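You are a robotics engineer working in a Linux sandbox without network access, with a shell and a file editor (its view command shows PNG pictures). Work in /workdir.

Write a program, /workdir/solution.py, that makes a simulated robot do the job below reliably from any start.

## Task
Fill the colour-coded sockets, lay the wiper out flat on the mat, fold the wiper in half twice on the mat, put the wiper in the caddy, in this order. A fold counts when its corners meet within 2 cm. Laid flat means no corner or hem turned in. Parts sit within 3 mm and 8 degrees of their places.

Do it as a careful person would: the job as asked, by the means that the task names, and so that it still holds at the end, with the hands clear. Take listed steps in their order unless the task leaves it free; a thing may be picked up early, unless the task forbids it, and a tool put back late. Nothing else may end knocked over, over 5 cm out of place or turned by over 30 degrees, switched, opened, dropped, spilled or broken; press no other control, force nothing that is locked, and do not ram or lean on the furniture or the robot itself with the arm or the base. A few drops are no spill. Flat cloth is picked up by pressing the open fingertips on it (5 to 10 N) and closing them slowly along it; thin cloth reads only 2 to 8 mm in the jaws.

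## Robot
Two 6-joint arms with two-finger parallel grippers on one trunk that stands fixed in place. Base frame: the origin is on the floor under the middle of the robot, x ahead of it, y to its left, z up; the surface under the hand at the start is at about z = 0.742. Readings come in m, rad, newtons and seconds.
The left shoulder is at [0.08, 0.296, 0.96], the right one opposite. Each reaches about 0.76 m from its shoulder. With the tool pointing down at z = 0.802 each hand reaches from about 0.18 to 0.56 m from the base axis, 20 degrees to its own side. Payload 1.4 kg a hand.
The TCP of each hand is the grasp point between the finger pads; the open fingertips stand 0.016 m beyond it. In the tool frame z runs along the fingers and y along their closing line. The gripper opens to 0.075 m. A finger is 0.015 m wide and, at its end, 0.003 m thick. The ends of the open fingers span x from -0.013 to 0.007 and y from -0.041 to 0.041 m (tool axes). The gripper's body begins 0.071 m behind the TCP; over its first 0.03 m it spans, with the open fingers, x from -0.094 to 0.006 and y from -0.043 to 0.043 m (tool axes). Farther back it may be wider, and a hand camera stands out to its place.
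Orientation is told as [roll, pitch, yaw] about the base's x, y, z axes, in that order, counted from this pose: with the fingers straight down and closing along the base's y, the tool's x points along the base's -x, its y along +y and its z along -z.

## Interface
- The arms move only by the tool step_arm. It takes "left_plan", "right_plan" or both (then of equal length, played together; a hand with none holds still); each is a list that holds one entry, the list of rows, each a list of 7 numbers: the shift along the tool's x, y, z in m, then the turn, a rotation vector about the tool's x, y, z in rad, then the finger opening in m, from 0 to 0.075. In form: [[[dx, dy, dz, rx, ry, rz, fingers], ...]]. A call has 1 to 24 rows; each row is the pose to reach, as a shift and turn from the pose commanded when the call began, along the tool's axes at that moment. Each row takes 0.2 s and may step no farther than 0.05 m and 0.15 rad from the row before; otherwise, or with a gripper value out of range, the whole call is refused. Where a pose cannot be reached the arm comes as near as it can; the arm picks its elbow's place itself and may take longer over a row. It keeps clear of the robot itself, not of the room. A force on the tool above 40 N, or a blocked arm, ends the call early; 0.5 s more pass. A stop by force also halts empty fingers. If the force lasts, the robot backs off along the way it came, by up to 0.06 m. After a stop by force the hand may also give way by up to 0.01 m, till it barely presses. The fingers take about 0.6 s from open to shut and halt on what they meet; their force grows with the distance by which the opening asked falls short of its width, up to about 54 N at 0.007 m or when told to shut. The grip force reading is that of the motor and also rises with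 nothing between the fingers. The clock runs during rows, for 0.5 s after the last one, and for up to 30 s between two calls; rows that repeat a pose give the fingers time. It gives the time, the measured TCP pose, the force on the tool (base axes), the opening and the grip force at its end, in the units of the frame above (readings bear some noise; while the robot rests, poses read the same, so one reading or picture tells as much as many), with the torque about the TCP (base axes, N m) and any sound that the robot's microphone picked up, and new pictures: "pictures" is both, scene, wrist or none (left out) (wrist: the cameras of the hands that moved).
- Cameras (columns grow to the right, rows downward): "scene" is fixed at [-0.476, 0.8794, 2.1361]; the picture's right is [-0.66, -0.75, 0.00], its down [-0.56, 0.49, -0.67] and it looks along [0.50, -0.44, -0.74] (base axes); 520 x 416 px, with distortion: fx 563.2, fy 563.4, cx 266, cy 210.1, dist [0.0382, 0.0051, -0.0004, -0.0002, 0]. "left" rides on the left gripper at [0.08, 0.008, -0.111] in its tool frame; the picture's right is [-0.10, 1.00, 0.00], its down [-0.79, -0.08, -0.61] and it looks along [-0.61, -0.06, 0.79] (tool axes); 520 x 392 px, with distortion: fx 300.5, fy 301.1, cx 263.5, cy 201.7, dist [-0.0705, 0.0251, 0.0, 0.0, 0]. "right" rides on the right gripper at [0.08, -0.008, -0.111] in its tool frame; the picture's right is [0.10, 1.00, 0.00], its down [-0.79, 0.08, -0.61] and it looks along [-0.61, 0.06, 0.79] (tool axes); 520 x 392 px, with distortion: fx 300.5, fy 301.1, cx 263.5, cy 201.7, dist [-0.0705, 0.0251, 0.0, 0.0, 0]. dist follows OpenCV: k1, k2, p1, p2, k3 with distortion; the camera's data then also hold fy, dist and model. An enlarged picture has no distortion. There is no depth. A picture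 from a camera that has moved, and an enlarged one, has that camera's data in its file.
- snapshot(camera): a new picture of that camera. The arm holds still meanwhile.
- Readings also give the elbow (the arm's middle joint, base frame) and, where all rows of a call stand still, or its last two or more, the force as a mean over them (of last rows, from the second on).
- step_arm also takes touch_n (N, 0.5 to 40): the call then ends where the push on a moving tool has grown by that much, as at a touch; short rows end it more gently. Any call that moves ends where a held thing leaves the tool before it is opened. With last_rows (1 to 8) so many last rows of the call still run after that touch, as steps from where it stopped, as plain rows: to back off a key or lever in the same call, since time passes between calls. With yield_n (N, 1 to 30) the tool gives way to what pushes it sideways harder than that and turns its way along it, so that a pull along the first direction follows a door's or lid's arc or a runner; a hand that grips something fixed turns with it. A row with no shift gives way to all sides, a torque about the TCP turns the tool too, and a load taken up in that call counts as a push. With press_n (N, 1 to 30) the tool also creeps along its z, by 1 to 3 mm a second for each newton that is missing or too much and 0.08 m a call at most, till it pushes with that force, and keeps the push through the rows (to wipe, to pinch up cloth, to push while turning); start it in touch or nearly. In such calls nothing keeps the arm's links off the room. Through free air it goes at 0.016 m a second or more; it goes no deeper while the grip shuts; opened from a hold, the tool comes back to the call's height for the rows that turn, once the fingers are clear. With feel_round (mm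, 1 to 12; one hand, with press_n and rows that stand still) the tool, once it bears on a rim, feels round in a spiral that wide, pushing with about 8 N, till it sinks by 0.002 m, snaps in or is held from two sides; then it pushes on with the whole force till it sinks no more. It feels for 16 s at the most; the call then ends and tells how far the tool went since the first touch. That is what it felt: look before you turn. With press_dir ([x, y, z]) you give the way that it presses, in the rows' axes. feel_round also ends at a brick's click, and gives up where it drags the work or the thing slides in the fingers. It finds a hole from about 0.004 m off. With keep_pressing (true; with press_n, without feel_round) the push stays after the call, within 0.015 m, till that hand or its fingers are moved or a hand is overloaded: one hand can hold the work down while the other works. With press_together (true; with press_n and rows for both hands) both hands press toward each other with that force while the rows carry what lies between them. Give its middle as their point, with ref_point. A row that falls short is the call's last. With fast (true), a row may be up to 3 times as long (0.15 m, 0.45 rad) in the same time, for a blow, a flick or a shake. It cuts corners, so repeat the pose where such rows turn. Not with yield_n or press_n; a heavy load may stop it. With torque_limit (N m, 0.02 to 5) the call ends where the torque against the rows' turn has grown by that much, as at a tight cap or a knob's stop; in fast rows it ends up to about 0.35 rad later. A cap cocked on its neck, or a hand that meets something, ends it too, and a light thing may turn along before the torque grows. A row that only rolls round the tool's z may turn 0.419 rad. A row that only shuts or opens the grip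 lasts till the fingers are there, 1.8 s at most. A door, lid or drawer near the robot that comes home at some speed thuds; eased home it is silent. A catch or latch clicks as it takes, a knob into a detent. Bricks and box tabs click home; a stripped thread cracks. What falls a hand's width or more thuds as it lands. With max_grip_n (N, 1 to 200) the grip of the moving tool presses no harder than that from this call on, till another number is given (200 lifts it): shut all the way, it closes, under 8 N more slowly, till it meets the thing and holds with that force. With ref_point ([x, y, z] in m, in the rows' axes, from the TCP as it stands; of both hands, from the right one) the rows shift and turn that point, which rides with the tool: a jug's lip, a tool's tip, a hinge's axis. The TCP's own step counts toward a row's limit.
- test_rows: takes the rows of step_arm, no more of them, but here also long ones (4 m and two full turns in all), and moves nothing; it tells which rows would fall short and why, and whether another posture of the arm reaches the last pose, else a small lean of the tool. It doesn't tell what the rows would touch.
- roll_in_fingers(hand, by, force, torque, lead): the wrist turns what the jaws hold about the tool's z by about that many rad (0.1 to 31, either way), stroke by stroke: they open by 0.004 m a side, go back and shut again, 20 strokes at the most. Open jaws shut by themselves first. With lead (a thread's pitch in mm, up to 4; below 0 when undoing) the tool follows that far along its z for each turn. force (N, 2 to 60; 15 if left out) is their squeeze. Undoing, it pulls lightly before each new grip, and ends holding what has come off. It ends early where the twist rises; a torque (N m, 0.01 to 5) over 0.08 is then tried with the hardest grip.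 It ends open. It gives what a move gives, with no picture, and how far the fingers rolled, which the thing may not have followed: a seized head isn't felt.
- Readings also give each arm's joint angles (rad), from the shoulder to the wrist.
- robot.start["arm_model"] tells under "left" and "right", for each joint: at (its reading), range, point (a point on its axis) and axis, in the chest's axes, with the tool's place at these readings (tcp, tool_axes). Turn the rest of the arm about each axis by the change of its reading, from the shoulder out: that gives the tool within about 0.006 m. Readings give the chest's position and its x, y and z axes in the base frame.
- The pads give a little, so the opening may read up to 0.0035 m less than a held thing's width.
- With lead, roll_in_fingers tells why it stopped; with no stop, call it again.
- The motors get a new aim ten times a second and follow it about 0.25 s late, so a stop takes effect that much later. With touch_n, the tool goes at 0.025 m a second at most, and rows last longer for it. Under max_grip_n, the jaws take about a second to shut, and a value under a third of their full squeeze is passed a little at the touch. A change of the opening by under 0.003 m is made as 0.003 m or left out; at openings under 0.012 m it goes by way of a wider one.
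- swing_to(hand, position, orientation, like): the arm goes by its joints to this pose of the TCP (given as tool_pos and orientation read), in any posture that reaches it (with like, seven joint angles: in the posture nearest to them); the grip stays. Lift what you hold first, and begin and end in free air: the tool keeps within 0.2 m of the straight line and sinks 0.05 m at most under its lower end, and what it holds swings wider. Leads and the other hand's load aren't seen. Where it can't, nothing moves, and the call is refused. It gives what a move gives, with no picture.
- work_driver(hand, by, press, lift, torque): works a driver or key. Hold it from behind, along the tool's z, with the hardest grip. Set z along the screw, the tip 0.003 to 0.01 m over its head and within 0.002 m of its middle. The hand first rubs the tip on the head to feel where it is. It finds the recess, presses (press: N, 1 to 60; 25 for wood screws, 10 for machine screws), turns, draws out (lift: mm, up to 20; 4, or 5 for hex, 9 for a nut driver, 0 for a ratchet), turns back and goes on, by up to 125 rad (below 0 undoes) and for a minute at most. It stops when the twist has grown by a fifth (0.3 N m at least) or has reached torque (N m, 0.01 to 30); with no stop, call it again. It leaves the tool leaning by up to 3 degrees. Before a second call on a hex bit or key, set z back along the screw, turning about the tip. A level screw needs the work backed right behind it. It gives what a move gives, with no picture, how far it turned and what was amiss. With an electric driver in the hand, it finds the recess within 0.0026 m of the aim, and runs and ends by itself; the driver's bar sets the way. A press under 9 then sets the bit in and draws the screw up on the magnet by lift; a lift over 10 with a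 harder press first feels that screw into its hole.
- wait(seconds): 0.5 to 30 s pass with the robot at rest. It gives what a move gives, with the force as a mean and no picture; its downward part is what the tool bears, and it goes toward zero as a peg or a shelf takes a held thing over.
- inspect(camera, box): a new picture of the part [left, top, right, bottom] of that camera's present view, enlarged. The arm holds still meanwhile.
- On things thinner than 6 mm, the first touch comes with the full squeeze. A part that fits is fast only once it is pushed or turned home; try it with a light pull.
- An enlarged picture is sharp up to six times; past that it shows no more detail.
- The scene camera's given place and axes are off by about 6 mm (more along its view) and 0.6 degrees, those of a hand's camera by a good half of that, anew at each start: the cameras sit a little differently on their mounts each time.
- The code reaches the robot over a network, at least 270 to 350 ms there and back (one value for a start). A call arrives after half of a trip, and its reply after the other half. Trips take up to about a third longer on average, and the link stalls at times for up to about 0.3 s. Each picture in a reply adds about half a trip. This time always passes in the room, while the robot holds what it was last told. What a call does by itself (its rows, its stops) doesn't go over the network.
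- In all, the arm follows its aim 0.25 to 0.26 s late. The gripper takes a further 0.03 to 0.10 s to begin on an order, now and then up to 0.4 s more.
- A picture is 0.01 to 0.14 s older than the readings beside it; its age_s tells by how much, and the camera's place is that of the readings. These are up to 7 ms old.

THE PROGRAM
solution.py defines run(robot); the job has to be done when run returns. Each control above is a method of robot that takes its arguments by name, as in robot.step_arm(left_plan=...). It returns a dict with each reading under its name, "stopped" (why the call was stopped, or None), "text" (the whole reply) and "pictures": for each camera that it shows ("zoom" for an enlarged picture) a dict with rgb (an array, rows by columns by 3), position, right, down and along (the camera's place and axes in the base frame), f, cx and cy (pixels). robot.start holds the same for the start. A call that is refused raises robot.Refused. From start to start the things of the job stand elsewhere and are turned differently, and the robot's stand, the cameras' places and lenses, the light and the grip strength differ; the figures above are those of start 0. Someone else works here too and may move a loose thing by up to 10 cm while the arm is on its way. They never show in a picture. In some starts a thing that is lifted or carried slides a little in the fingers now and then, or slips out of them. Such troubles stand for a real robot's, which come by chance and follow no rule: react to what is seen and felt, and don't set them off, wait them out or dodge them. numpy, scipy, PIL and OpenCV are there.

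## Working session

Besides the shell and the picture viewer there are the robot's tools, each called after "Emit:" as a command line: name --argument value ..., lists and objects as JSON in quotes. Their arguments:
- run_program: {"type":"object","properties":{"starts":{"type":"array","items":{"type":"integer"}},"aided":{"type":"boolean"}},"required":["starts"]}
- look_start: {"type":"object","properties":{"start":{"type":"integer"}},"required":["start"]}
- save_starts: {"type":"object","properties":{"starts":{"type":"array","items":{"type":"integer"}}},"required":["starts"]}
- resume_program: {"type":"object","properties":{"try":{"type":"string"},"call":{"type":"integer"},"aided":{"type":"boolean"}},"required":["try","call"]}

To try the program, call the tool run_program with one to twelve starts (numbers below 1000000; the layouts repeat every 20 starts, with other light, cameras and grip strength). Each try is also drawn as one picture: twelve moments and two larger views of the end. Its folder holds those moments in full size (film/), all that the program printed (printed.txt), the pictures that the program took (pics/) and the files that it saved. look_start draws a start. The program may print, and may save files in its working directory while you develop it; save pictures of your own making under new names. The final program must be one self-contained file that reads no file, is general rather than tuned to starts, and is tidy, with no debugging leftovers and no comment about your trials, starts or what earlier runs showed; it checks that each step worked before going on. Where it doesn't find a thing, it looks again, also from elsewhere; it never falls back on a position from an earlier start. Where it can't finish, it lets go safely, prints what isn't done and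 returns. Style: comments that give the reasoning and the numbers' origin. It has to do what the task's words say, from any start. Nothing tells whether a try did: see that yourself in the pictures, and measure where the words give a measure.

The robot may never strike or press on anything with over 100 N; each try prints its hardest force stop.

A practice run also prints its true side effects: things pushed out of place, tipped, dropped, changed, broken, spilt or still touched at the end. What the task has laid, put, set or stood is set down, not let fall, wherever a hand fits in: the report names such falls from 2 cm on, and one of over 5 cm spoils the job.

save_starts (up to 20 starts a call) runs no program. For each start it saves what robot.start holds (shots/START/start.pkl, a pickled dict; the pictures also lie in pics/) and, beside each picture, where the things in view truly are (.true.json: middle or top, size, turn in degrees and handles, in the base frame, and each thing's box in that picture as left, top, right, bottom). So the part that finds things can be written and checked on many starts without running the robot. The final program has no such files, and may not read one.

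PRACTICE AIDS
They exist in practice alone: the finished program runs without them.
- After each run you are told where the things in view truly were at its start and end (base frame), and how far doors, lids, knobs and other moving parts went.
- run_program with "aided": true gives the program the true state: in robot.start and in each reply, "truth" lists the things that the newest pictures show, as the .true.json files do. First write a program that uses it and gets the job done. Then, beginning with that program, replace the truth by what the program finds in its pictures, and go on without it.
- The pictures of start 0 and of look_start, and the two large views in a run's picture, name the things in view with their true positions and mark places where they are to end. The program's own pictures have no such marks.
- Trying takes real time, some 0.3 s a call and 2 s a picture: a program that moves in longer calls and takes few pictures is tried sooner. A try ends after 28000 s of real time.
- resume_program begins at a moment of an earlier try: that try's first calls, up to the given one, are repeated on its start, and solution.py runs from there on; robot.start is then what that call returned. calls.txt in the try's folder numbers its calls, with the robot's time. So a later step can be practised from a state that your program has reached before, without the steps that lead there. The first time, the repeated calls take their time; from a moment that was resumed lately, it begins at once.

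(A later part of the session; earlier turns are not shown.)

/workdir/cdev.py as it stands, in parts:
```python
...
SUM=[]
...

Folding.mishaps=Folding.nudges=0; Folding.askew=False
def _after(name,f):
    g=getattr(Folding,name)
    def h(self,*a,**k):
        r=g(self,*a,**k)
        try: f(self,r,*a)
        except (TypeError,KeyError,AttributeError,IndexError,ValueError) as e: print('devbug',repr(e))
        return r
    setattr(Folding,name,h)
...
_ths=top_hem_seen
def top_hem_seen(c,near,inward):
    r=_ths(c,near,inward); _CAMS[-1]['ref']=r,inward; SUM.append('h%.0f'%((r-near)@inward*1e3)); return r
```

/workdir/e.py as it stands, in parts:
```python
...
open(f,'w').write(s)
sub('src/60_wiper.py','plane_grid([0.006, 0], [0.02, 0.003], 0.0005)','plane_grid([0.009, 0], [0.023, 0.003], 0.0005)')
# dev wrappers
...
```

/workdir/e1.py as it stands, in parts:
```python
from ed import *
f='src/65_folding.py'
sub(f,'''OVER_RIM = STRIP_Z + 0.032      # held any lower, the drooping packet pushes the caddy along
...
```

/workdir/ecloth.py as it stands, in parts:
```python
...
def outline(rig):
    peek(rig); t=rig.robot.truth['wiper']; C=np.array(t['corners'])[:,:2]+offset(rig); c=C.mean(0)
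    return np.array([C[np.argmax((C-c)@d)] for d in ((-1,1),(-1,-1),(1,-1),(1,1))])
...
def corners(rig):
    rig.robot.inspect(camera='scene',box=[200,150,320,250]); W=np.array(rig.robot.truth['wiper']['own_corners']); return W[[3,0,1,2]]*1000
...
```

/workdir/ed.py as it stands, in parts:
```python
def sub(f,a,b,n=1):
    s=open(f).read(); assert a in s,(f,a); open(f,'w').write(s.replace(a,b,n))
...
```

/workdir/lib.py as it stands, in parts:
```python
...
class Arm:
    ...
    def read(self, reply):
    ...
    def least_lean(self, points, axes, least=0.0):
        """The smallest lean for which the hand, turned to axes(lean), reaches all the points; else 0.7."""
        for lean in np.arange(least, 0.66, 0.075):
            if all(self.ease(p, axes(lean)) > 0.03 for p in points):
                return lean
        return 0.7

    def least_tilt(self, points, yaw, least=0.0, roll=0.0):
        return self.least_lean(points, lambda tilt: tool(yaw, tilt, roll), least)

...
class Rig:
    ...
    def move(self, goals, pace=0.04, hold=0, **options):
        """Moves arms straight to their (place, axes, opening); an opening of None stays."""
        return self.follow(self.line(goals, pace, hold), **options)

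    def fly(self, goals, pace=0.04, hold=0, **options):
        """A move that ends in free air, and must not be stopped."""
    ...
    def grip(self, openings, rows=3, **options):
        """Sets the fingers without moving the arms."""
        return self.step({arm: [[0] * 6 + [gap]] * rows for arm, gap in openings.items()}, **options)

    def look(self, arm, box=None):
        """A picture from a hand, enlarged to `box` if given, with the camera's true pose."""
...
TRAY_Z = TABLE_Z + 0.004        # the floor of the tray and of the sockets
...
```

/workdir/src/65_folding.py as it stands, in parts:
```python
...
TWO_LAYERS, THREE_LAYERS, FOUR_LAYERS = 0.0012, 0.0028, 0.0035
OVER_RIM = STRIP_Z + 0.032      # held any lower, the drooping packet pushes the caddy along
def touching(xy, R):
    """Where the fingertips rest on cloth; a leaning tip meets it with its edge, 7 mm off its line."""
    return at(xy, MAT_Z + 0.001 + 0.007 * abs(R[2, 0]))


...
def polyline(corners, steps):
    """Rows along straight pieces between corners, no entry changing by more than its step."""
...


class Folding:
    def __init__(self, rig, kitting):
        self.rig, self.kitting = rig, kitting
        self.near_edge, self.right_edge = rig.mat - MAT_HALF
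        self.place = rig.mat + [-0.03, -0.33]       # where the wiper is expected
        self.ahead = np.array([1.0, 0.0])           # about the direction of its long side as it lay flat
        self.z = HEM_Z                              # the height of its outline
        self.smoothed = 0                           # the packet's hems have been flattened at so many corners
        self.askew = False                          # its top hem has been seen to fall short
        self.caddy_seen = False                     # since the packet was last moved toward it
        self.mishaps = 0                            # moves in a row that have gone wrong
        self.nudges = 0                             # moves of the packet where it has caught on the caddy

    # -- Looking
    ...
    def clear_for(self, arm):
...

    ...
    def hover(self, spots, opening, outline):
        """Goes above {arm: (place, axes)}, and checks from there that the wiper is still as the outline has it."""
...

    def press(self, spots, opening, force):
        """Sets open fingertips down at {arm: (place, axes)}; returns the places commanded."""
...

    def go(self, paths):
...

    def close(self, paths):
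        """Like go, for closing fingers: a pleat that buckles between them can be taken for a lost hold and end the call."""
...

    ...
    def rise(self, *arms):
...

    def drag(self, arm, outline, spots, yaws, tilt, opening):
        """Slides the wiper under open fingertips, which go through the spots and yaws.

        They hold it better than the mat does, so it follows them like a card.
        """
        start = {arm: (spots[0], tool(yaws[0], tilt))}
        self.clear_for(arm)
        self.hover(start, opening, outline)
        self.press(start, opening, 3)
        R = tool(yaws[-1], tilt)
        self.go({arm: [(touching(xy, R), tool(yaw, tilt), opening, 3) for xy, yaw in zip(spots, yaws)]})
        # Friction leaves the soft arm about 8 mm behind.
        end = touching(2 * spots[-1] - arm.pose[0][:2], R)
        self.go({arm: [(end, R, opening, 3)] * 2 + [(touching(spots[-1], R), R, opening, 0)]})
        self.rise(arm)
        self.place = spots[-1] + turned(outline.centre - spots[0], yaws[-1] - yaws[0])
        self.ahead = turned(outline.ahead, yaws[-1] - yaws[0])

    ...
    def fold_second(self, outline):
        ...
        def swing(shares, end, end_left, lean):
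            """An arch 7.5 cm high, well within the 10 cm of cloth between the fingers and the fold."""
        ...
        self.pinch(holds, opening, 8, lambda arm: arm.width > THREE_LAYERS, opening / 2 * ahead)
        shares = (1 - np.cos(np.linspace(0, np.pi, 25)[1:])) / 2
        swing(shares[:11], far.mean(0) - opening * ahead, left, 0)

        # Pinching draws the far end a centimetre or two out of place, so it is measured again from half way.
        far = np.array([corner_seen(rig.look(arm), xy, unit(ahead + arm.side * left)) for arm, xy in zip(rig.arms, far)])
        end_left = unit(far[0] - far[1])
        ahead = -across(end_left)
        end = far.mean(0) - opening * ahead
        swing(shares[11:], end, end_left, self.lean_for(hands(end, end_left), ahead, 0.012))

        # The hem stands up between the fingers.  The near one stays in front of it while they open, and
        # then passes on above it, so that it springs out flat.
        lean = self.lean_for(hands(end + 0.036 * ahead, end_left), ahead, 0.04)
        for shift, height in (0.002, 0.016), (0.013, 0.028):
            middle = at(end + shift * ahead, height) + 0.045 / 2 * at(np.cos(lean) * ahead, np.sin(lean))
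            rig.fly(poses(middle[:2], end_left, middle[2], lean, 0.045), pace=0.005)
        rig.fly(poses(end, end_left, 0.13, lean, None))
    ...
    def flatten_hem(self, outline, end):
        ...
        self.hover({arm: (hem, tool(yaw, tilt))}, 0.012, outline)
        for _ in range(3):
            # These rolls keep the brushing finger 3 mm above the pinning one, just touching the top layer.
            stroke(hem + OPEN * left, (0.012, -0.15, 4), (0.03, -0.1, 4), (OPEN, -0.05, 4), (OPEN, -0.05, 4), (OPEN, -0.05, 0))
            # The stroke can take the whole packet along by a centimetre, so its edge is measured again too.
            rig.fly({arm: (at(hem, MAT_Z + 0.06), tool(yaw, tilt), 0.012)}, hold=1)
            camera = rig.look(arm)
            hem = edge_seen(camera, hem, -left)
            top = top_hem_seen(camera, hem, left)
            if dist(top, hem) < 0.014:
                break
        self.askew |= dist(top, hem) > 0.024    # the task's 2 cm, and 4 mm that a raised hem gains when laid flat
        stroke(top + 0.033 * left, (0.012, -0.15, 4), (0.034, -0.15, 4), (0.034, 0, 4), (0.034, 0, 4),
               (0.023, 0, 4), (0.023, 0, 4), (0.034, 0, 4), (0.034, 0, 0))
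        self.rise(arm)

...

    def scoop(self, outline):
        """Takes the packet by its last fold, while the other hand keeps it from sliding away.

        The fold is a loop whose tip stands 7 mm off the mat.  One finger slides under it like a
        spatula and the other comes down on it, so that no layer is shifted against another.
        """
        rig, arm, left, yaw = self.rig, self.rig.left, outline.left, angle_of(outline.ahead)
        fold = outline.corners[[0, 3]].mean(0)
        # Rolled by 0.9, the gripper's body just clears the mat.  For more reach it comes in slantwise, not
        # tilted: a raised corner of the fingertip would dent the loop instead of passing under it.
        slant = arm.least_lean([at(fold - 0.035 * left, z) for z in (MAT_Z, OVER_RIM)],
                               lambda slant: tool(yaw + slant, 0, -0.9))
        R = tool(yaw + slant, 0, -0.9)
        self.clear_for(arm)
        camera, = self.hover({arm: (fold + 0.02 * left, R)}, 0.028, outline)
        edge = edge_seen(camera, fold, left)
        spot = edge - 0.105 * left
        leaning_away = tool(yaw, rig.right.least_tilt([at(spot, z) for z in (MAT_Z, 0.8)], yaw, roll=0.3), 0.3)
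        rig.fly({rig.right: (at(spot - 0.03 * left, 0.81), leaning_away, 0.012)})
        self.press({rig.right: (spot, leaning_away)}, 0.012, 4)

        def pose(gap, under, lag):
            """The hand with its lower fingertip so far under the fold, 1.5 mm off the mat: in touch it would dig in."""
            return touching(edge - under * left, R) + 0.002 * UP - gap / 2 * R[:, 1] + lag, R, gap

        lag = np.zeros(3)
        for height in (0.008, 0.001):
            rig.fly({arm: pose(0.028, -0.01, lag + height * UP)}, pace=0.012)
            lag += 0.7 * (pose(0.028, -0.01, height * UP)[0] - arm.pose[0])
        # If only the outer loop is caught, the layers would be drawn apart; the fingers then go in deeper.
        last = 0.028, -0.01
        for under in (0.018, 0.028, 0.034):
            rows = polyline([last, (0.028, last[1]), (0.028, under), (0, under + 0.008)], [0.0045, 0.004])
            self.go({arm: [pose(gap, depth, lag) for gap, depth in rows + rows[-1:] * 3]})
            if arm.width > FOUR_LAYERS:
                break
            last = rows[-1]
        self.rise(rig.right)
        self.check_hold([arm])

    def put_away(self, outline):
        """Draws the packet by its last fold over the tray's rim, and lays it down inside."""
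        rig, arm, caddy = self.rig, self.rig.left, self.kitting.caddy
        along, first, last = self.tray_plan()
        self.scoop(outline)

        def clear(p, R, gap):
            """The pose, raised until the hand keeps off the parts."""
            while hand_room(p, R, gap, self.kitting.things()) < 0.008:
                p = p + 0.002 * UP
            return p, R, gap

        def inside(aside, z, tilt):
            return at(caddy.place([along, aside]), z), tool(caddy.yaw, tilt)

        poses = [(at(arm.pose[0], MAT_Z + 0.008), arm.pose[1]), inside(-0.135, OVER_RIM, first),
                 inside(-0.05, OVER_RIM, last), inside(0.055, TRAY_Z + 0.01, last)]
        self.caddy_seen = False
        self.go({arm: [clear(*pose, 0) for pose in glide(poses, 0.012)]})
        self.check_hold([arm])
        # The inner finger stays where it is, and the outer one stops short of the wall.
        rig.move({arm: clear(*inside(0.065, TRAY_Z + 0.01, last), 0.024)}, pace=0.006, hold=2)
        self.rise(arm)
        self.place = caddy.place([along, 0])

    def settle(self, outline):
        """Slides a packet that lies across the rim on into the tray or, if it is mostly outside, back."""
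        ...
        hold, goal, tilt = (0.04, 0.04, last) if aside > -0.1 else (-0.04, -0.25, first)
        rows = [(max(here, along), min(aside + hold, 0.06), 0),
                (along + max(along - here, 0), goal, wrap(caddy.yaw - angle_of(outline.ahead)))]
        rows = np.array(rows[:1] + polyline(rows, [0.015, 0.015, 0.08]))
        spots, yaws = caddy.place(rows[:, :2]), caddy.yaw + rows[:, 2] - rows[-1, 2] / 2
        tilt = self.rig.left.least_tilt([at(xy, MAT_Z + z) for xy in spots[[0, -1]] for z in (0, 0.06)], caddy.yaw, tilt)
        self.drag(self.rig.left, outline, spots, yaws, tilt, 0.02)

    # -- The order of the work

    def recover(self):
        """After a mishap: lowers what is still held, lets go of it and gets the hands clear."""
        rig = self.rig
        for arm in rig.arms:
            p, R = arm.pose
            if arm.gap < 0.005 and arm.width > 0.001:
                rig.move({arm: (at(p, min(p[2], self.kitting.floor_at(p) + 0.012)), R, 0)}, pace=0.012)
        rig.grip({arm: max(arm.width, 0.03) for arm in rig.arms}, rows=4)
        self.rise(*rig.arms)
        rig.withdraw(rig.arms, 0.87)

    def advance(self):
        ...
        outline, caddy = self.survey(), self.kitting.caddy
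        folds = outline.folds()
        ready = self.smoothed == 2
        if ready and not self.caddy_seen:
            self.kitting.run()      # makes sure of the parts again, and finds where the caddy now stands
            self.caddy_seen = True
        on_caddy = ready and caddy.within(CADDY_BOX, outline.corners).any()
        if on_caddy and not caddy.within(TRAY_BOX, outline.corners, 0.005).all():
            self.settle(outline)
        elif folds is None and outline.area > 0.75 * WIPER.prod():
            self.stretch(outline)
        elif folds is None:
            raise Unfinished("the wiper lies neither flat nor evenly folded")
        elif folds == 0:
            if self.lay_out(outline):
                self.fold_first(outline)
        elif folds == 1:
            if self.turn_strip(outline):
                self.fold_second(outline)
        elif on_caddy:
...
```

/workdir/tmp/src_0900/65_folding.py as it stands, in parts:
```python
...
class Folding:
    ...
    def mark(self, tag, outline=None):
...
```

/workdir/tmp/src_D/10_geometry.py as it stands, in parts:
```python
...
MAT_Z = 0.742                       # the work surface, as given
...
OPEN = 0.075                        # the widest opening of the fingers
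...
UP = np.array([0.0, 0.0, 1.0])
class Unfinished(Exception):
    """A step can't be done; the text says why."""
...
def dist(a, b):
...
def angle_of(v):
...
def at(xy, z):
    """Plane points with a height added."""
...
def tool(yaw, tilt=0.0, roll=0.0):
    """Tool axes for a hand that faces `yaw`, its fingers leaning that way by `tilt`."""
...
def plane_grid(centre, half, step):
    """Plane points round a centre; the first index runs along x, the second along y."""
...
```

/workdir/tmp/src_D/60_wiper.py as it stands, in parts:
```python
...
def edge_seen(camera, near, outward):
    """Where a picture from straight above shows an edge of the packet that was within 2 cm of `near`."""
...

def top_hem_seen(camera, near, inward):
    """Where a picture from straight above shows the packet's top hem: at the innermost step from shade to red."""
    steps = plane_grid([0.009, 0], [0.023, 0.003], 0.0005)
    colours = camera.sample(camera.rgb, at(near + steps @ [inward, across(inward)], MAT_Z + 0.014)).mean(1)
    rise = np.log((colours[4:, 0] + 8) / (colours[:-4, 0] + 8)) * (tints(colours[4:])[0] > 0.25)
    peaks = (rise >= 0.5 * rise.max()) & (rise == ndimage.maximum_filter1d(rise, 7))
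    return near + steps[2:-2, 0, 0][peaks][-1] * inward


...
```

```bash
cd /workdir && cp -r src tmp/src_1140 && cat ed.py && python - <<'E'
from ed import *
f='src/65_folding.py'
sub(f,'''        self.nudges = 0                             # moves of the packet where it has caught on the caddy
''','''        self.scoops = 0                             # grips that have missed some of the packet's layers
        self.nudges = 0                             # moves that have set the packet right in the caddy
''')
sub(f,'''        end = far.mean(0) - opening * ahead
        swing(shares[11:]''','''        # The hem gains about 6 mm when the pleat's kink is flattened.
        end = far.mean(0) - (opening + 0.006) * ahead
        swing(shares[11:]''')
s=open(f).read()
a=s.index('    def scoop(self, outline):'); b=s.index('    def put_away(self, outline):')
s=s[:a]+'''    def scoop(self, outline):
        """Takes the packet by its last fold.

        The fold is a loop whose tip stands 7 mm off the mat.  One finger slides under it like a
        spatula and the other comes down on it, so that no layer is shifted against another.
        """
        rig, arm, left, yaw = self.rig, self.rig.left, outline.left, angle_of(outline.ahead)
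        fold = outline.corners[[0, 3]].mean(0) - 0.012 * (self.scoops % 2) * outline.ahead
        # Rolled by 0.9, the gripper's body just clears the mat.  For more reach it comes in slantwise, not
        # tilted: a raised corner of the fingertip would dent the loop instead of passing under it.
        slant = arm.least_lean([at(fold - 0.035 * left, z) for z in (MAT_Z, OVER_RIM)],
                               lambda slant: tool(yaw + slant, 0, -0.9))
        R = tool(yaw + slant, 0, -0.9)
        self.clear_for(arm)
        camera, = self.hover({arm: (fold + 0.02 * left, R)}, 0.028, outline)
        edge = edge_seen(camera, fold, left)
        clearance = 0.0005 if self.scoops else 0.002     # of the lower fingertip; pressed on the mat, it would dig in

        def pose(gap, under, lag):
            return touching(edge - under * left, R) + clearance * UP - gap / 2 * R[:, 1] + lag, R, gap

        lag = np.zeros(3)
        for height in (0.008, 0.001):
            rig.fly({arm: pose(0.028, -0.01, lag + height * UP)}, pace=0.012)
            lag += 0.7 * (pose(0.028, -0.01, height * UP)[0] - arm.pose[0])
        rows = polyline([(0.028, -0.01), (0.028, 0.018), (0, 0.026)], [0.0045, 0.004])
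        self.close({arm: [pose(*row, lag) for row in rows + rows[-1:] * 3]})
        # A blunt loop is only pushed along, and held by its outer layers these would be drawn apart.  But
        # each grip shifts them a little too, so after two misses a thinner hold will do.
        if arm.width < (FOUR_LAYERS, FOUR_LAYERS, THREE_LAYERS, TWO_LAYERS)[min(self.scoops, 3)]:
            self.scoops += 1
            self.go({arm: [pose(*row, lag) for row in rows[::-1]]})
            raise Unfinished("the fingers didn't catch all the wiper's layers")

'''+s[b:]
open(f,'w').write(s)
sub(f,'''        poses = [(at(arm.pose[0], MAT_Z + 0.008), arm.pose[1]), inside(-0.135, OVER_RIM, first),
                 inside(-0.05, OVER_RIM, last), inside(0.055, TRAY_Z + 0.01, last)]''','''        aside = 0.058 if arm.width > FOUR_LAYERS else 0.07      # from a thin hold, the packet trails farther behind
        poses = [(at(arm.pose[0], MAT_Z + 0.008), arm.pose[1]), inside(-0.135, OVER_RIM, first),
                 inside(-0.05, OVER_RIM, last), inside(aside, TRAY_Z + 0.01, last)]''')
sub(f,'''        rig.move({arm: clear(*inside(0.065, TRAY_Z + 0.01, last), 0.024)}, pace=0.006, hold=2)''','''        rig.move({arm: clear(*inside(aside + 0.008, TRAY_Z + 0.01, last), 0.02)}, pace=0.006, hold=2)''')
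sub(f,'''    # -- The order of the work
''','''    def even_up(self, outline):
        """Draws the top layers out to the hem if the carry has shifted them; says whether they are even already.

        The tray's floor, unlike the mat, holds the bottom layer better than the layers hold one another.
        """
        rig, arm, left, yaw = self.rig, self.rig.left, outline.left, angle_of(outline.ahead)
        hem = outline.corners[2] - 0.025 * outline.ahead
        R = tool(yaw, arm.least_tilt([at(hem + inset * left, MAT_Z + z) for inset in (0, 0.06) for z in (0, 0.06)], yaw))
        rig.fly({arm: (at(hem, MAT_Z + 0.06), R, 0.012)}, hold=1)
        camera = rig.look(arm)
        hem = edge_seen(camera, hem, -left)
        top = top_hem_seen(camera, hem, left, 0.054)
        short = (top - hem) @ left
        # The top corner stands about 13 mm high, which leaves 15 mm of the task's 2 cm; the step looks 4 mm less.
        self.askew = short > 0.016
        if short < 0.011 or self.nudges > 3:
            return True
        self.nudges += 1
        start, end = top + 0.025 * left, hem + 0.023 * left
        rig.fly({arm: (at(start, MAT_Z + 0.035), R, 0.012)})
        self.rub(arm, [(xy, R) for xy in [start] + polyline([start, end], 0.006)], 0.012)
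        return False

    # -- The order of the work
''')
sub(f,'''        start = {arm: (spots[0], tool(yaws[0], tilt))}
        self.clear_for(arm)
        self.hover(start, opening, outline)
        self.press(start, opening, 3)
        R = tool(yaws[-1], tilt)
        self.go({arm: [(touching(xy, R), tool(yaw, tilt), opening, 3) for xy, yaw in zip(spots, yaws)]})
        # Friction leaves the soft arm about 8 mm behind.
        end = touching(2 * spots[-1] - arm.pose[0][:2], R)
        self.go({arm: [(end, R, opening, 3)] * 2 + [(touching(spots[-1], R), R, opening, 0)]})
        self.rise(arm)
''','''        way = [(xy, tool(yaw, tilt)) for xy, yaw in zip(spots, yaws)]
        self.clear_for(arm)
        self.hover({arm: way[0]}, opening, outline)
        self.rub(arm, way, opening)
''')
sub(f,'''    def drag(self, arm, outline,''','''    def rub(self, arm, way, opening):
        """Sets open fingertips down, takes them through a list of (place, axes) under light pressure, and lifts them."""
        self.press({arm: way[0]}, opening, 3)
        self.go({arm: [(touching(xy, R), R, opening, 3) for xy, R in way]})
        # Friction leaves the soft arm about 8 mm behind.
        xy, R = way[-1]
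        self.go({arm: [(touching(2 * xy - arm.pose[0][:2], R), R, opening, 3)] * 2 + [(touching(xy, R), R, opening, 0)]})
        self.rise(arm)

    def drag(self, arm, outline,''')
sub(f,'''            self.settle(outline)
        elif folds is None and''','''            self.settle(outline)
        elif on_caddy and not self.even_up(outline):
            pass
        elif folds is None and''')
sub(f,'top = top_hem_seen(camera, hem, left)\n','top = top_hem_seen(camera, hem, left, 0.032)\n')
sub(f,'''        self.askew |= dist(top, hem) > 0.024    # the task's 2 cm, and 4 mm that a raised hem gains when laid flat
''','')
f='src/60_wiper.py'
sub(f,'''def top_hem_seen(camera, near, inward):''','''def top_hem_seen(camera, near, inward, reach):''')
sub(f,'''plane_grid([0.009, 0], [0.023, 0.003], 0.0005)''','''plane_grid([reach / 2 - 0.007, 0], [reach / 2 + 0.007, 0.003], 0.0005)''')
sub('src/65_folding.py','''rig.grip({arm: max(arm.width, 0.03) for arm in rig.arms}, rows=4)''','''rig.grip({arm: np.clip(arm.width, 0.03, OPEN) for arm in rig.arms}, rows=4)''')
sub('cdev.py','''def top_hem_seen(c,near,inward):
    r=_ths(c,near,inward);''','''_after('scoop',lambda s,r,*a: (SUM.append('scoop%.1f'%(s.rig.left.width*1e3)),s.mark('scooped')))
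def top_hem_seen(c,near,inward,reach):
    r=_ths(c,near,inward,reach);''')
sub('cdev.py','Folding.mishaps=Folding.nudges=0','Folding.mishaps=Folding.nudges=Folding.scoops=0')
E
grep -n "\.width" src/*.py | grep -v "^src/65"; grep -n "def plane_grid" -A8 src/10_geometry.py; ./mk.sh cdev.py c2.py; cat mk.sh
```

```text
def sub(f,a,b,n=1):
    s=open(f).read(); assert a in s,(f,a); open(f,'w').write(s.replace(a,b,n))
def cut(f,a,b,new):
    s=open(f).read(); i=s.index(a); j=s.index(b,i) if b else len(s); open(f,'w').write(s[:i]+new+s[j:])
src/20_arm.py:89:        self.width = float(value("finger_gap"))
src/20_arm.py:149:        true.clear = self.unhidden(camera, self.width)
src/55_kitting.py:115:        if not -0.005 < arm.width - 2 * part.radius < 0.002:        # the pads give by up to 3.5 mm
src/55_kitting.py:133:        if self.arm.width < part.radius:
src/55_kitting.py:329:        if self.held and arm.width > self.held.radius:
src/55_kitting.py:335:        if arm.width > 0.003:
src/55_kitting.py:336:            self.rig.grip({arm: min(arm.width + 0.007, OPEN)})
167:def plane_grid(centre, half, step):
168-    """Plane points round a centre; the first index runs along x, the second along y."""
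169-    axes = [c + np.arange(-h, h + step / 2, step) for c, h in zip(centre, np.broadcast_to(half, 2))]
170-    return np.stack(np.meshgrid(*axes, indexing="ij"), -1)
#!/bin/bash
# mk.sh exp.py... -> solution.py with the dev harness ; lib.py for offline use
cat src/[1-8]*.py > lib.py
cat lib.py dev.py "$@" > solution.py
python3 -m py_compile solution.py
```

```bash
cd /workdir && (python -m pyflakes solution.py 2>/dev/null | head; ls *.py | tr '\n' ' '; cat > namecheck.py <<'E'
import ast,builtins,sys
src=open(sys.argv[1]).read(); t=ast.parse(src)
defined=set(dir(builtins))
for n in ast.walk(t):
    if isinstance(n,(ast.FunctionDef,ast.ClassDef)): defined.add(n.name)
    elif isinstance(n,ast.Name) and isinstance(n.ctx,ast.Store): defined.add(n.id)
    elif isinstance(n,ast.arg): defined.add(n.arg)
    elif isinstance(n,ast.alias): defined.add((n.asname or n.name).split('.')[0])
    elif isinstance(n,ast.ExceptHandler) and n.name: defined.add(n.name)
print('undefined',{n.id for n in ast.walk(t) if isinstance(n,ast.Name)}-defined)
used={n.id for n in ast.walk(t) if isinstance(n,ast.Name) and isinstance(n.ctx,ast.Load)}|{n.attr for n in ast.walk(t) if isinstance(n,ast.Attribute) and isinstance(n.ctx,ast.Load)}
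print('unused',sorted(({n.name for n in ast.walk(t) if isinstance(n,(ast.FunctionDef,ast.ClassDef))}|{n.id for n in ast.walk(t) if isinstance(n,ast.Name) and isinstance(n.ctx,ast.Store)}|{n.attr for n in ast.walk(t) if isinstance(n,ast.Attribute) and isinstance(n.ctx,ast.Store)})-used))
E
cat src/*.py > tmp/final.py; python namecheck.py tmp/final.py; python namecheck.py solution.py | head -1)
```

```text
base.py c1.py c2.py c3.py c4.py cdev.py dev.py e.py e1.py e10.py e11.py e12.py e13.py e14.py e15.py e16.py e17.py e18.py e19.py e2.py e20.py e21.py e22.py e23.py e24.py e25.py e26.py e27.py e28.py e29.py e3.py e30.py e31.py e32.py e33.py e4.py e5.py e6.py e7.py e8.py e9.py ecloth.py ed.py fem.py k1.py k2.py k3.py k4.py k5.py kin.py lg.py lib.py montage.py off.py p1.py p2.py p3.py p4.py pv.py show.py solution.py t1.py t10.py t11.py t12.py t13.py t14.py t15.py t16.py t17.py t18.py t19.py t2.py t20.py t21.py t22.py t23.py t24.py t25.py t26.py t27.py t28.py t29.py t3.py t30.py t31.py t32.py t33.py t34.py t35.py t36.py t37.py t38.py t39.py t4.py t40.py t41.py t42.py t43.py t44.py t45.py t46.py t47.py t48.py t49.py t5.py t50.py t51.py t52.py t53.py t54.py t55.py t56.py t57.py t58.py t6.py t7.py t8.py t9.py two.py v1.py v2.py vis.py x1.py x10.py x11.py x12.py x13.py x2.py x3.py x4.py x5.py x6.py x7.py x8.py x9.py undefined set()
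unused ['_', '__init__', 'pose_of']
undefined {'P'}
```

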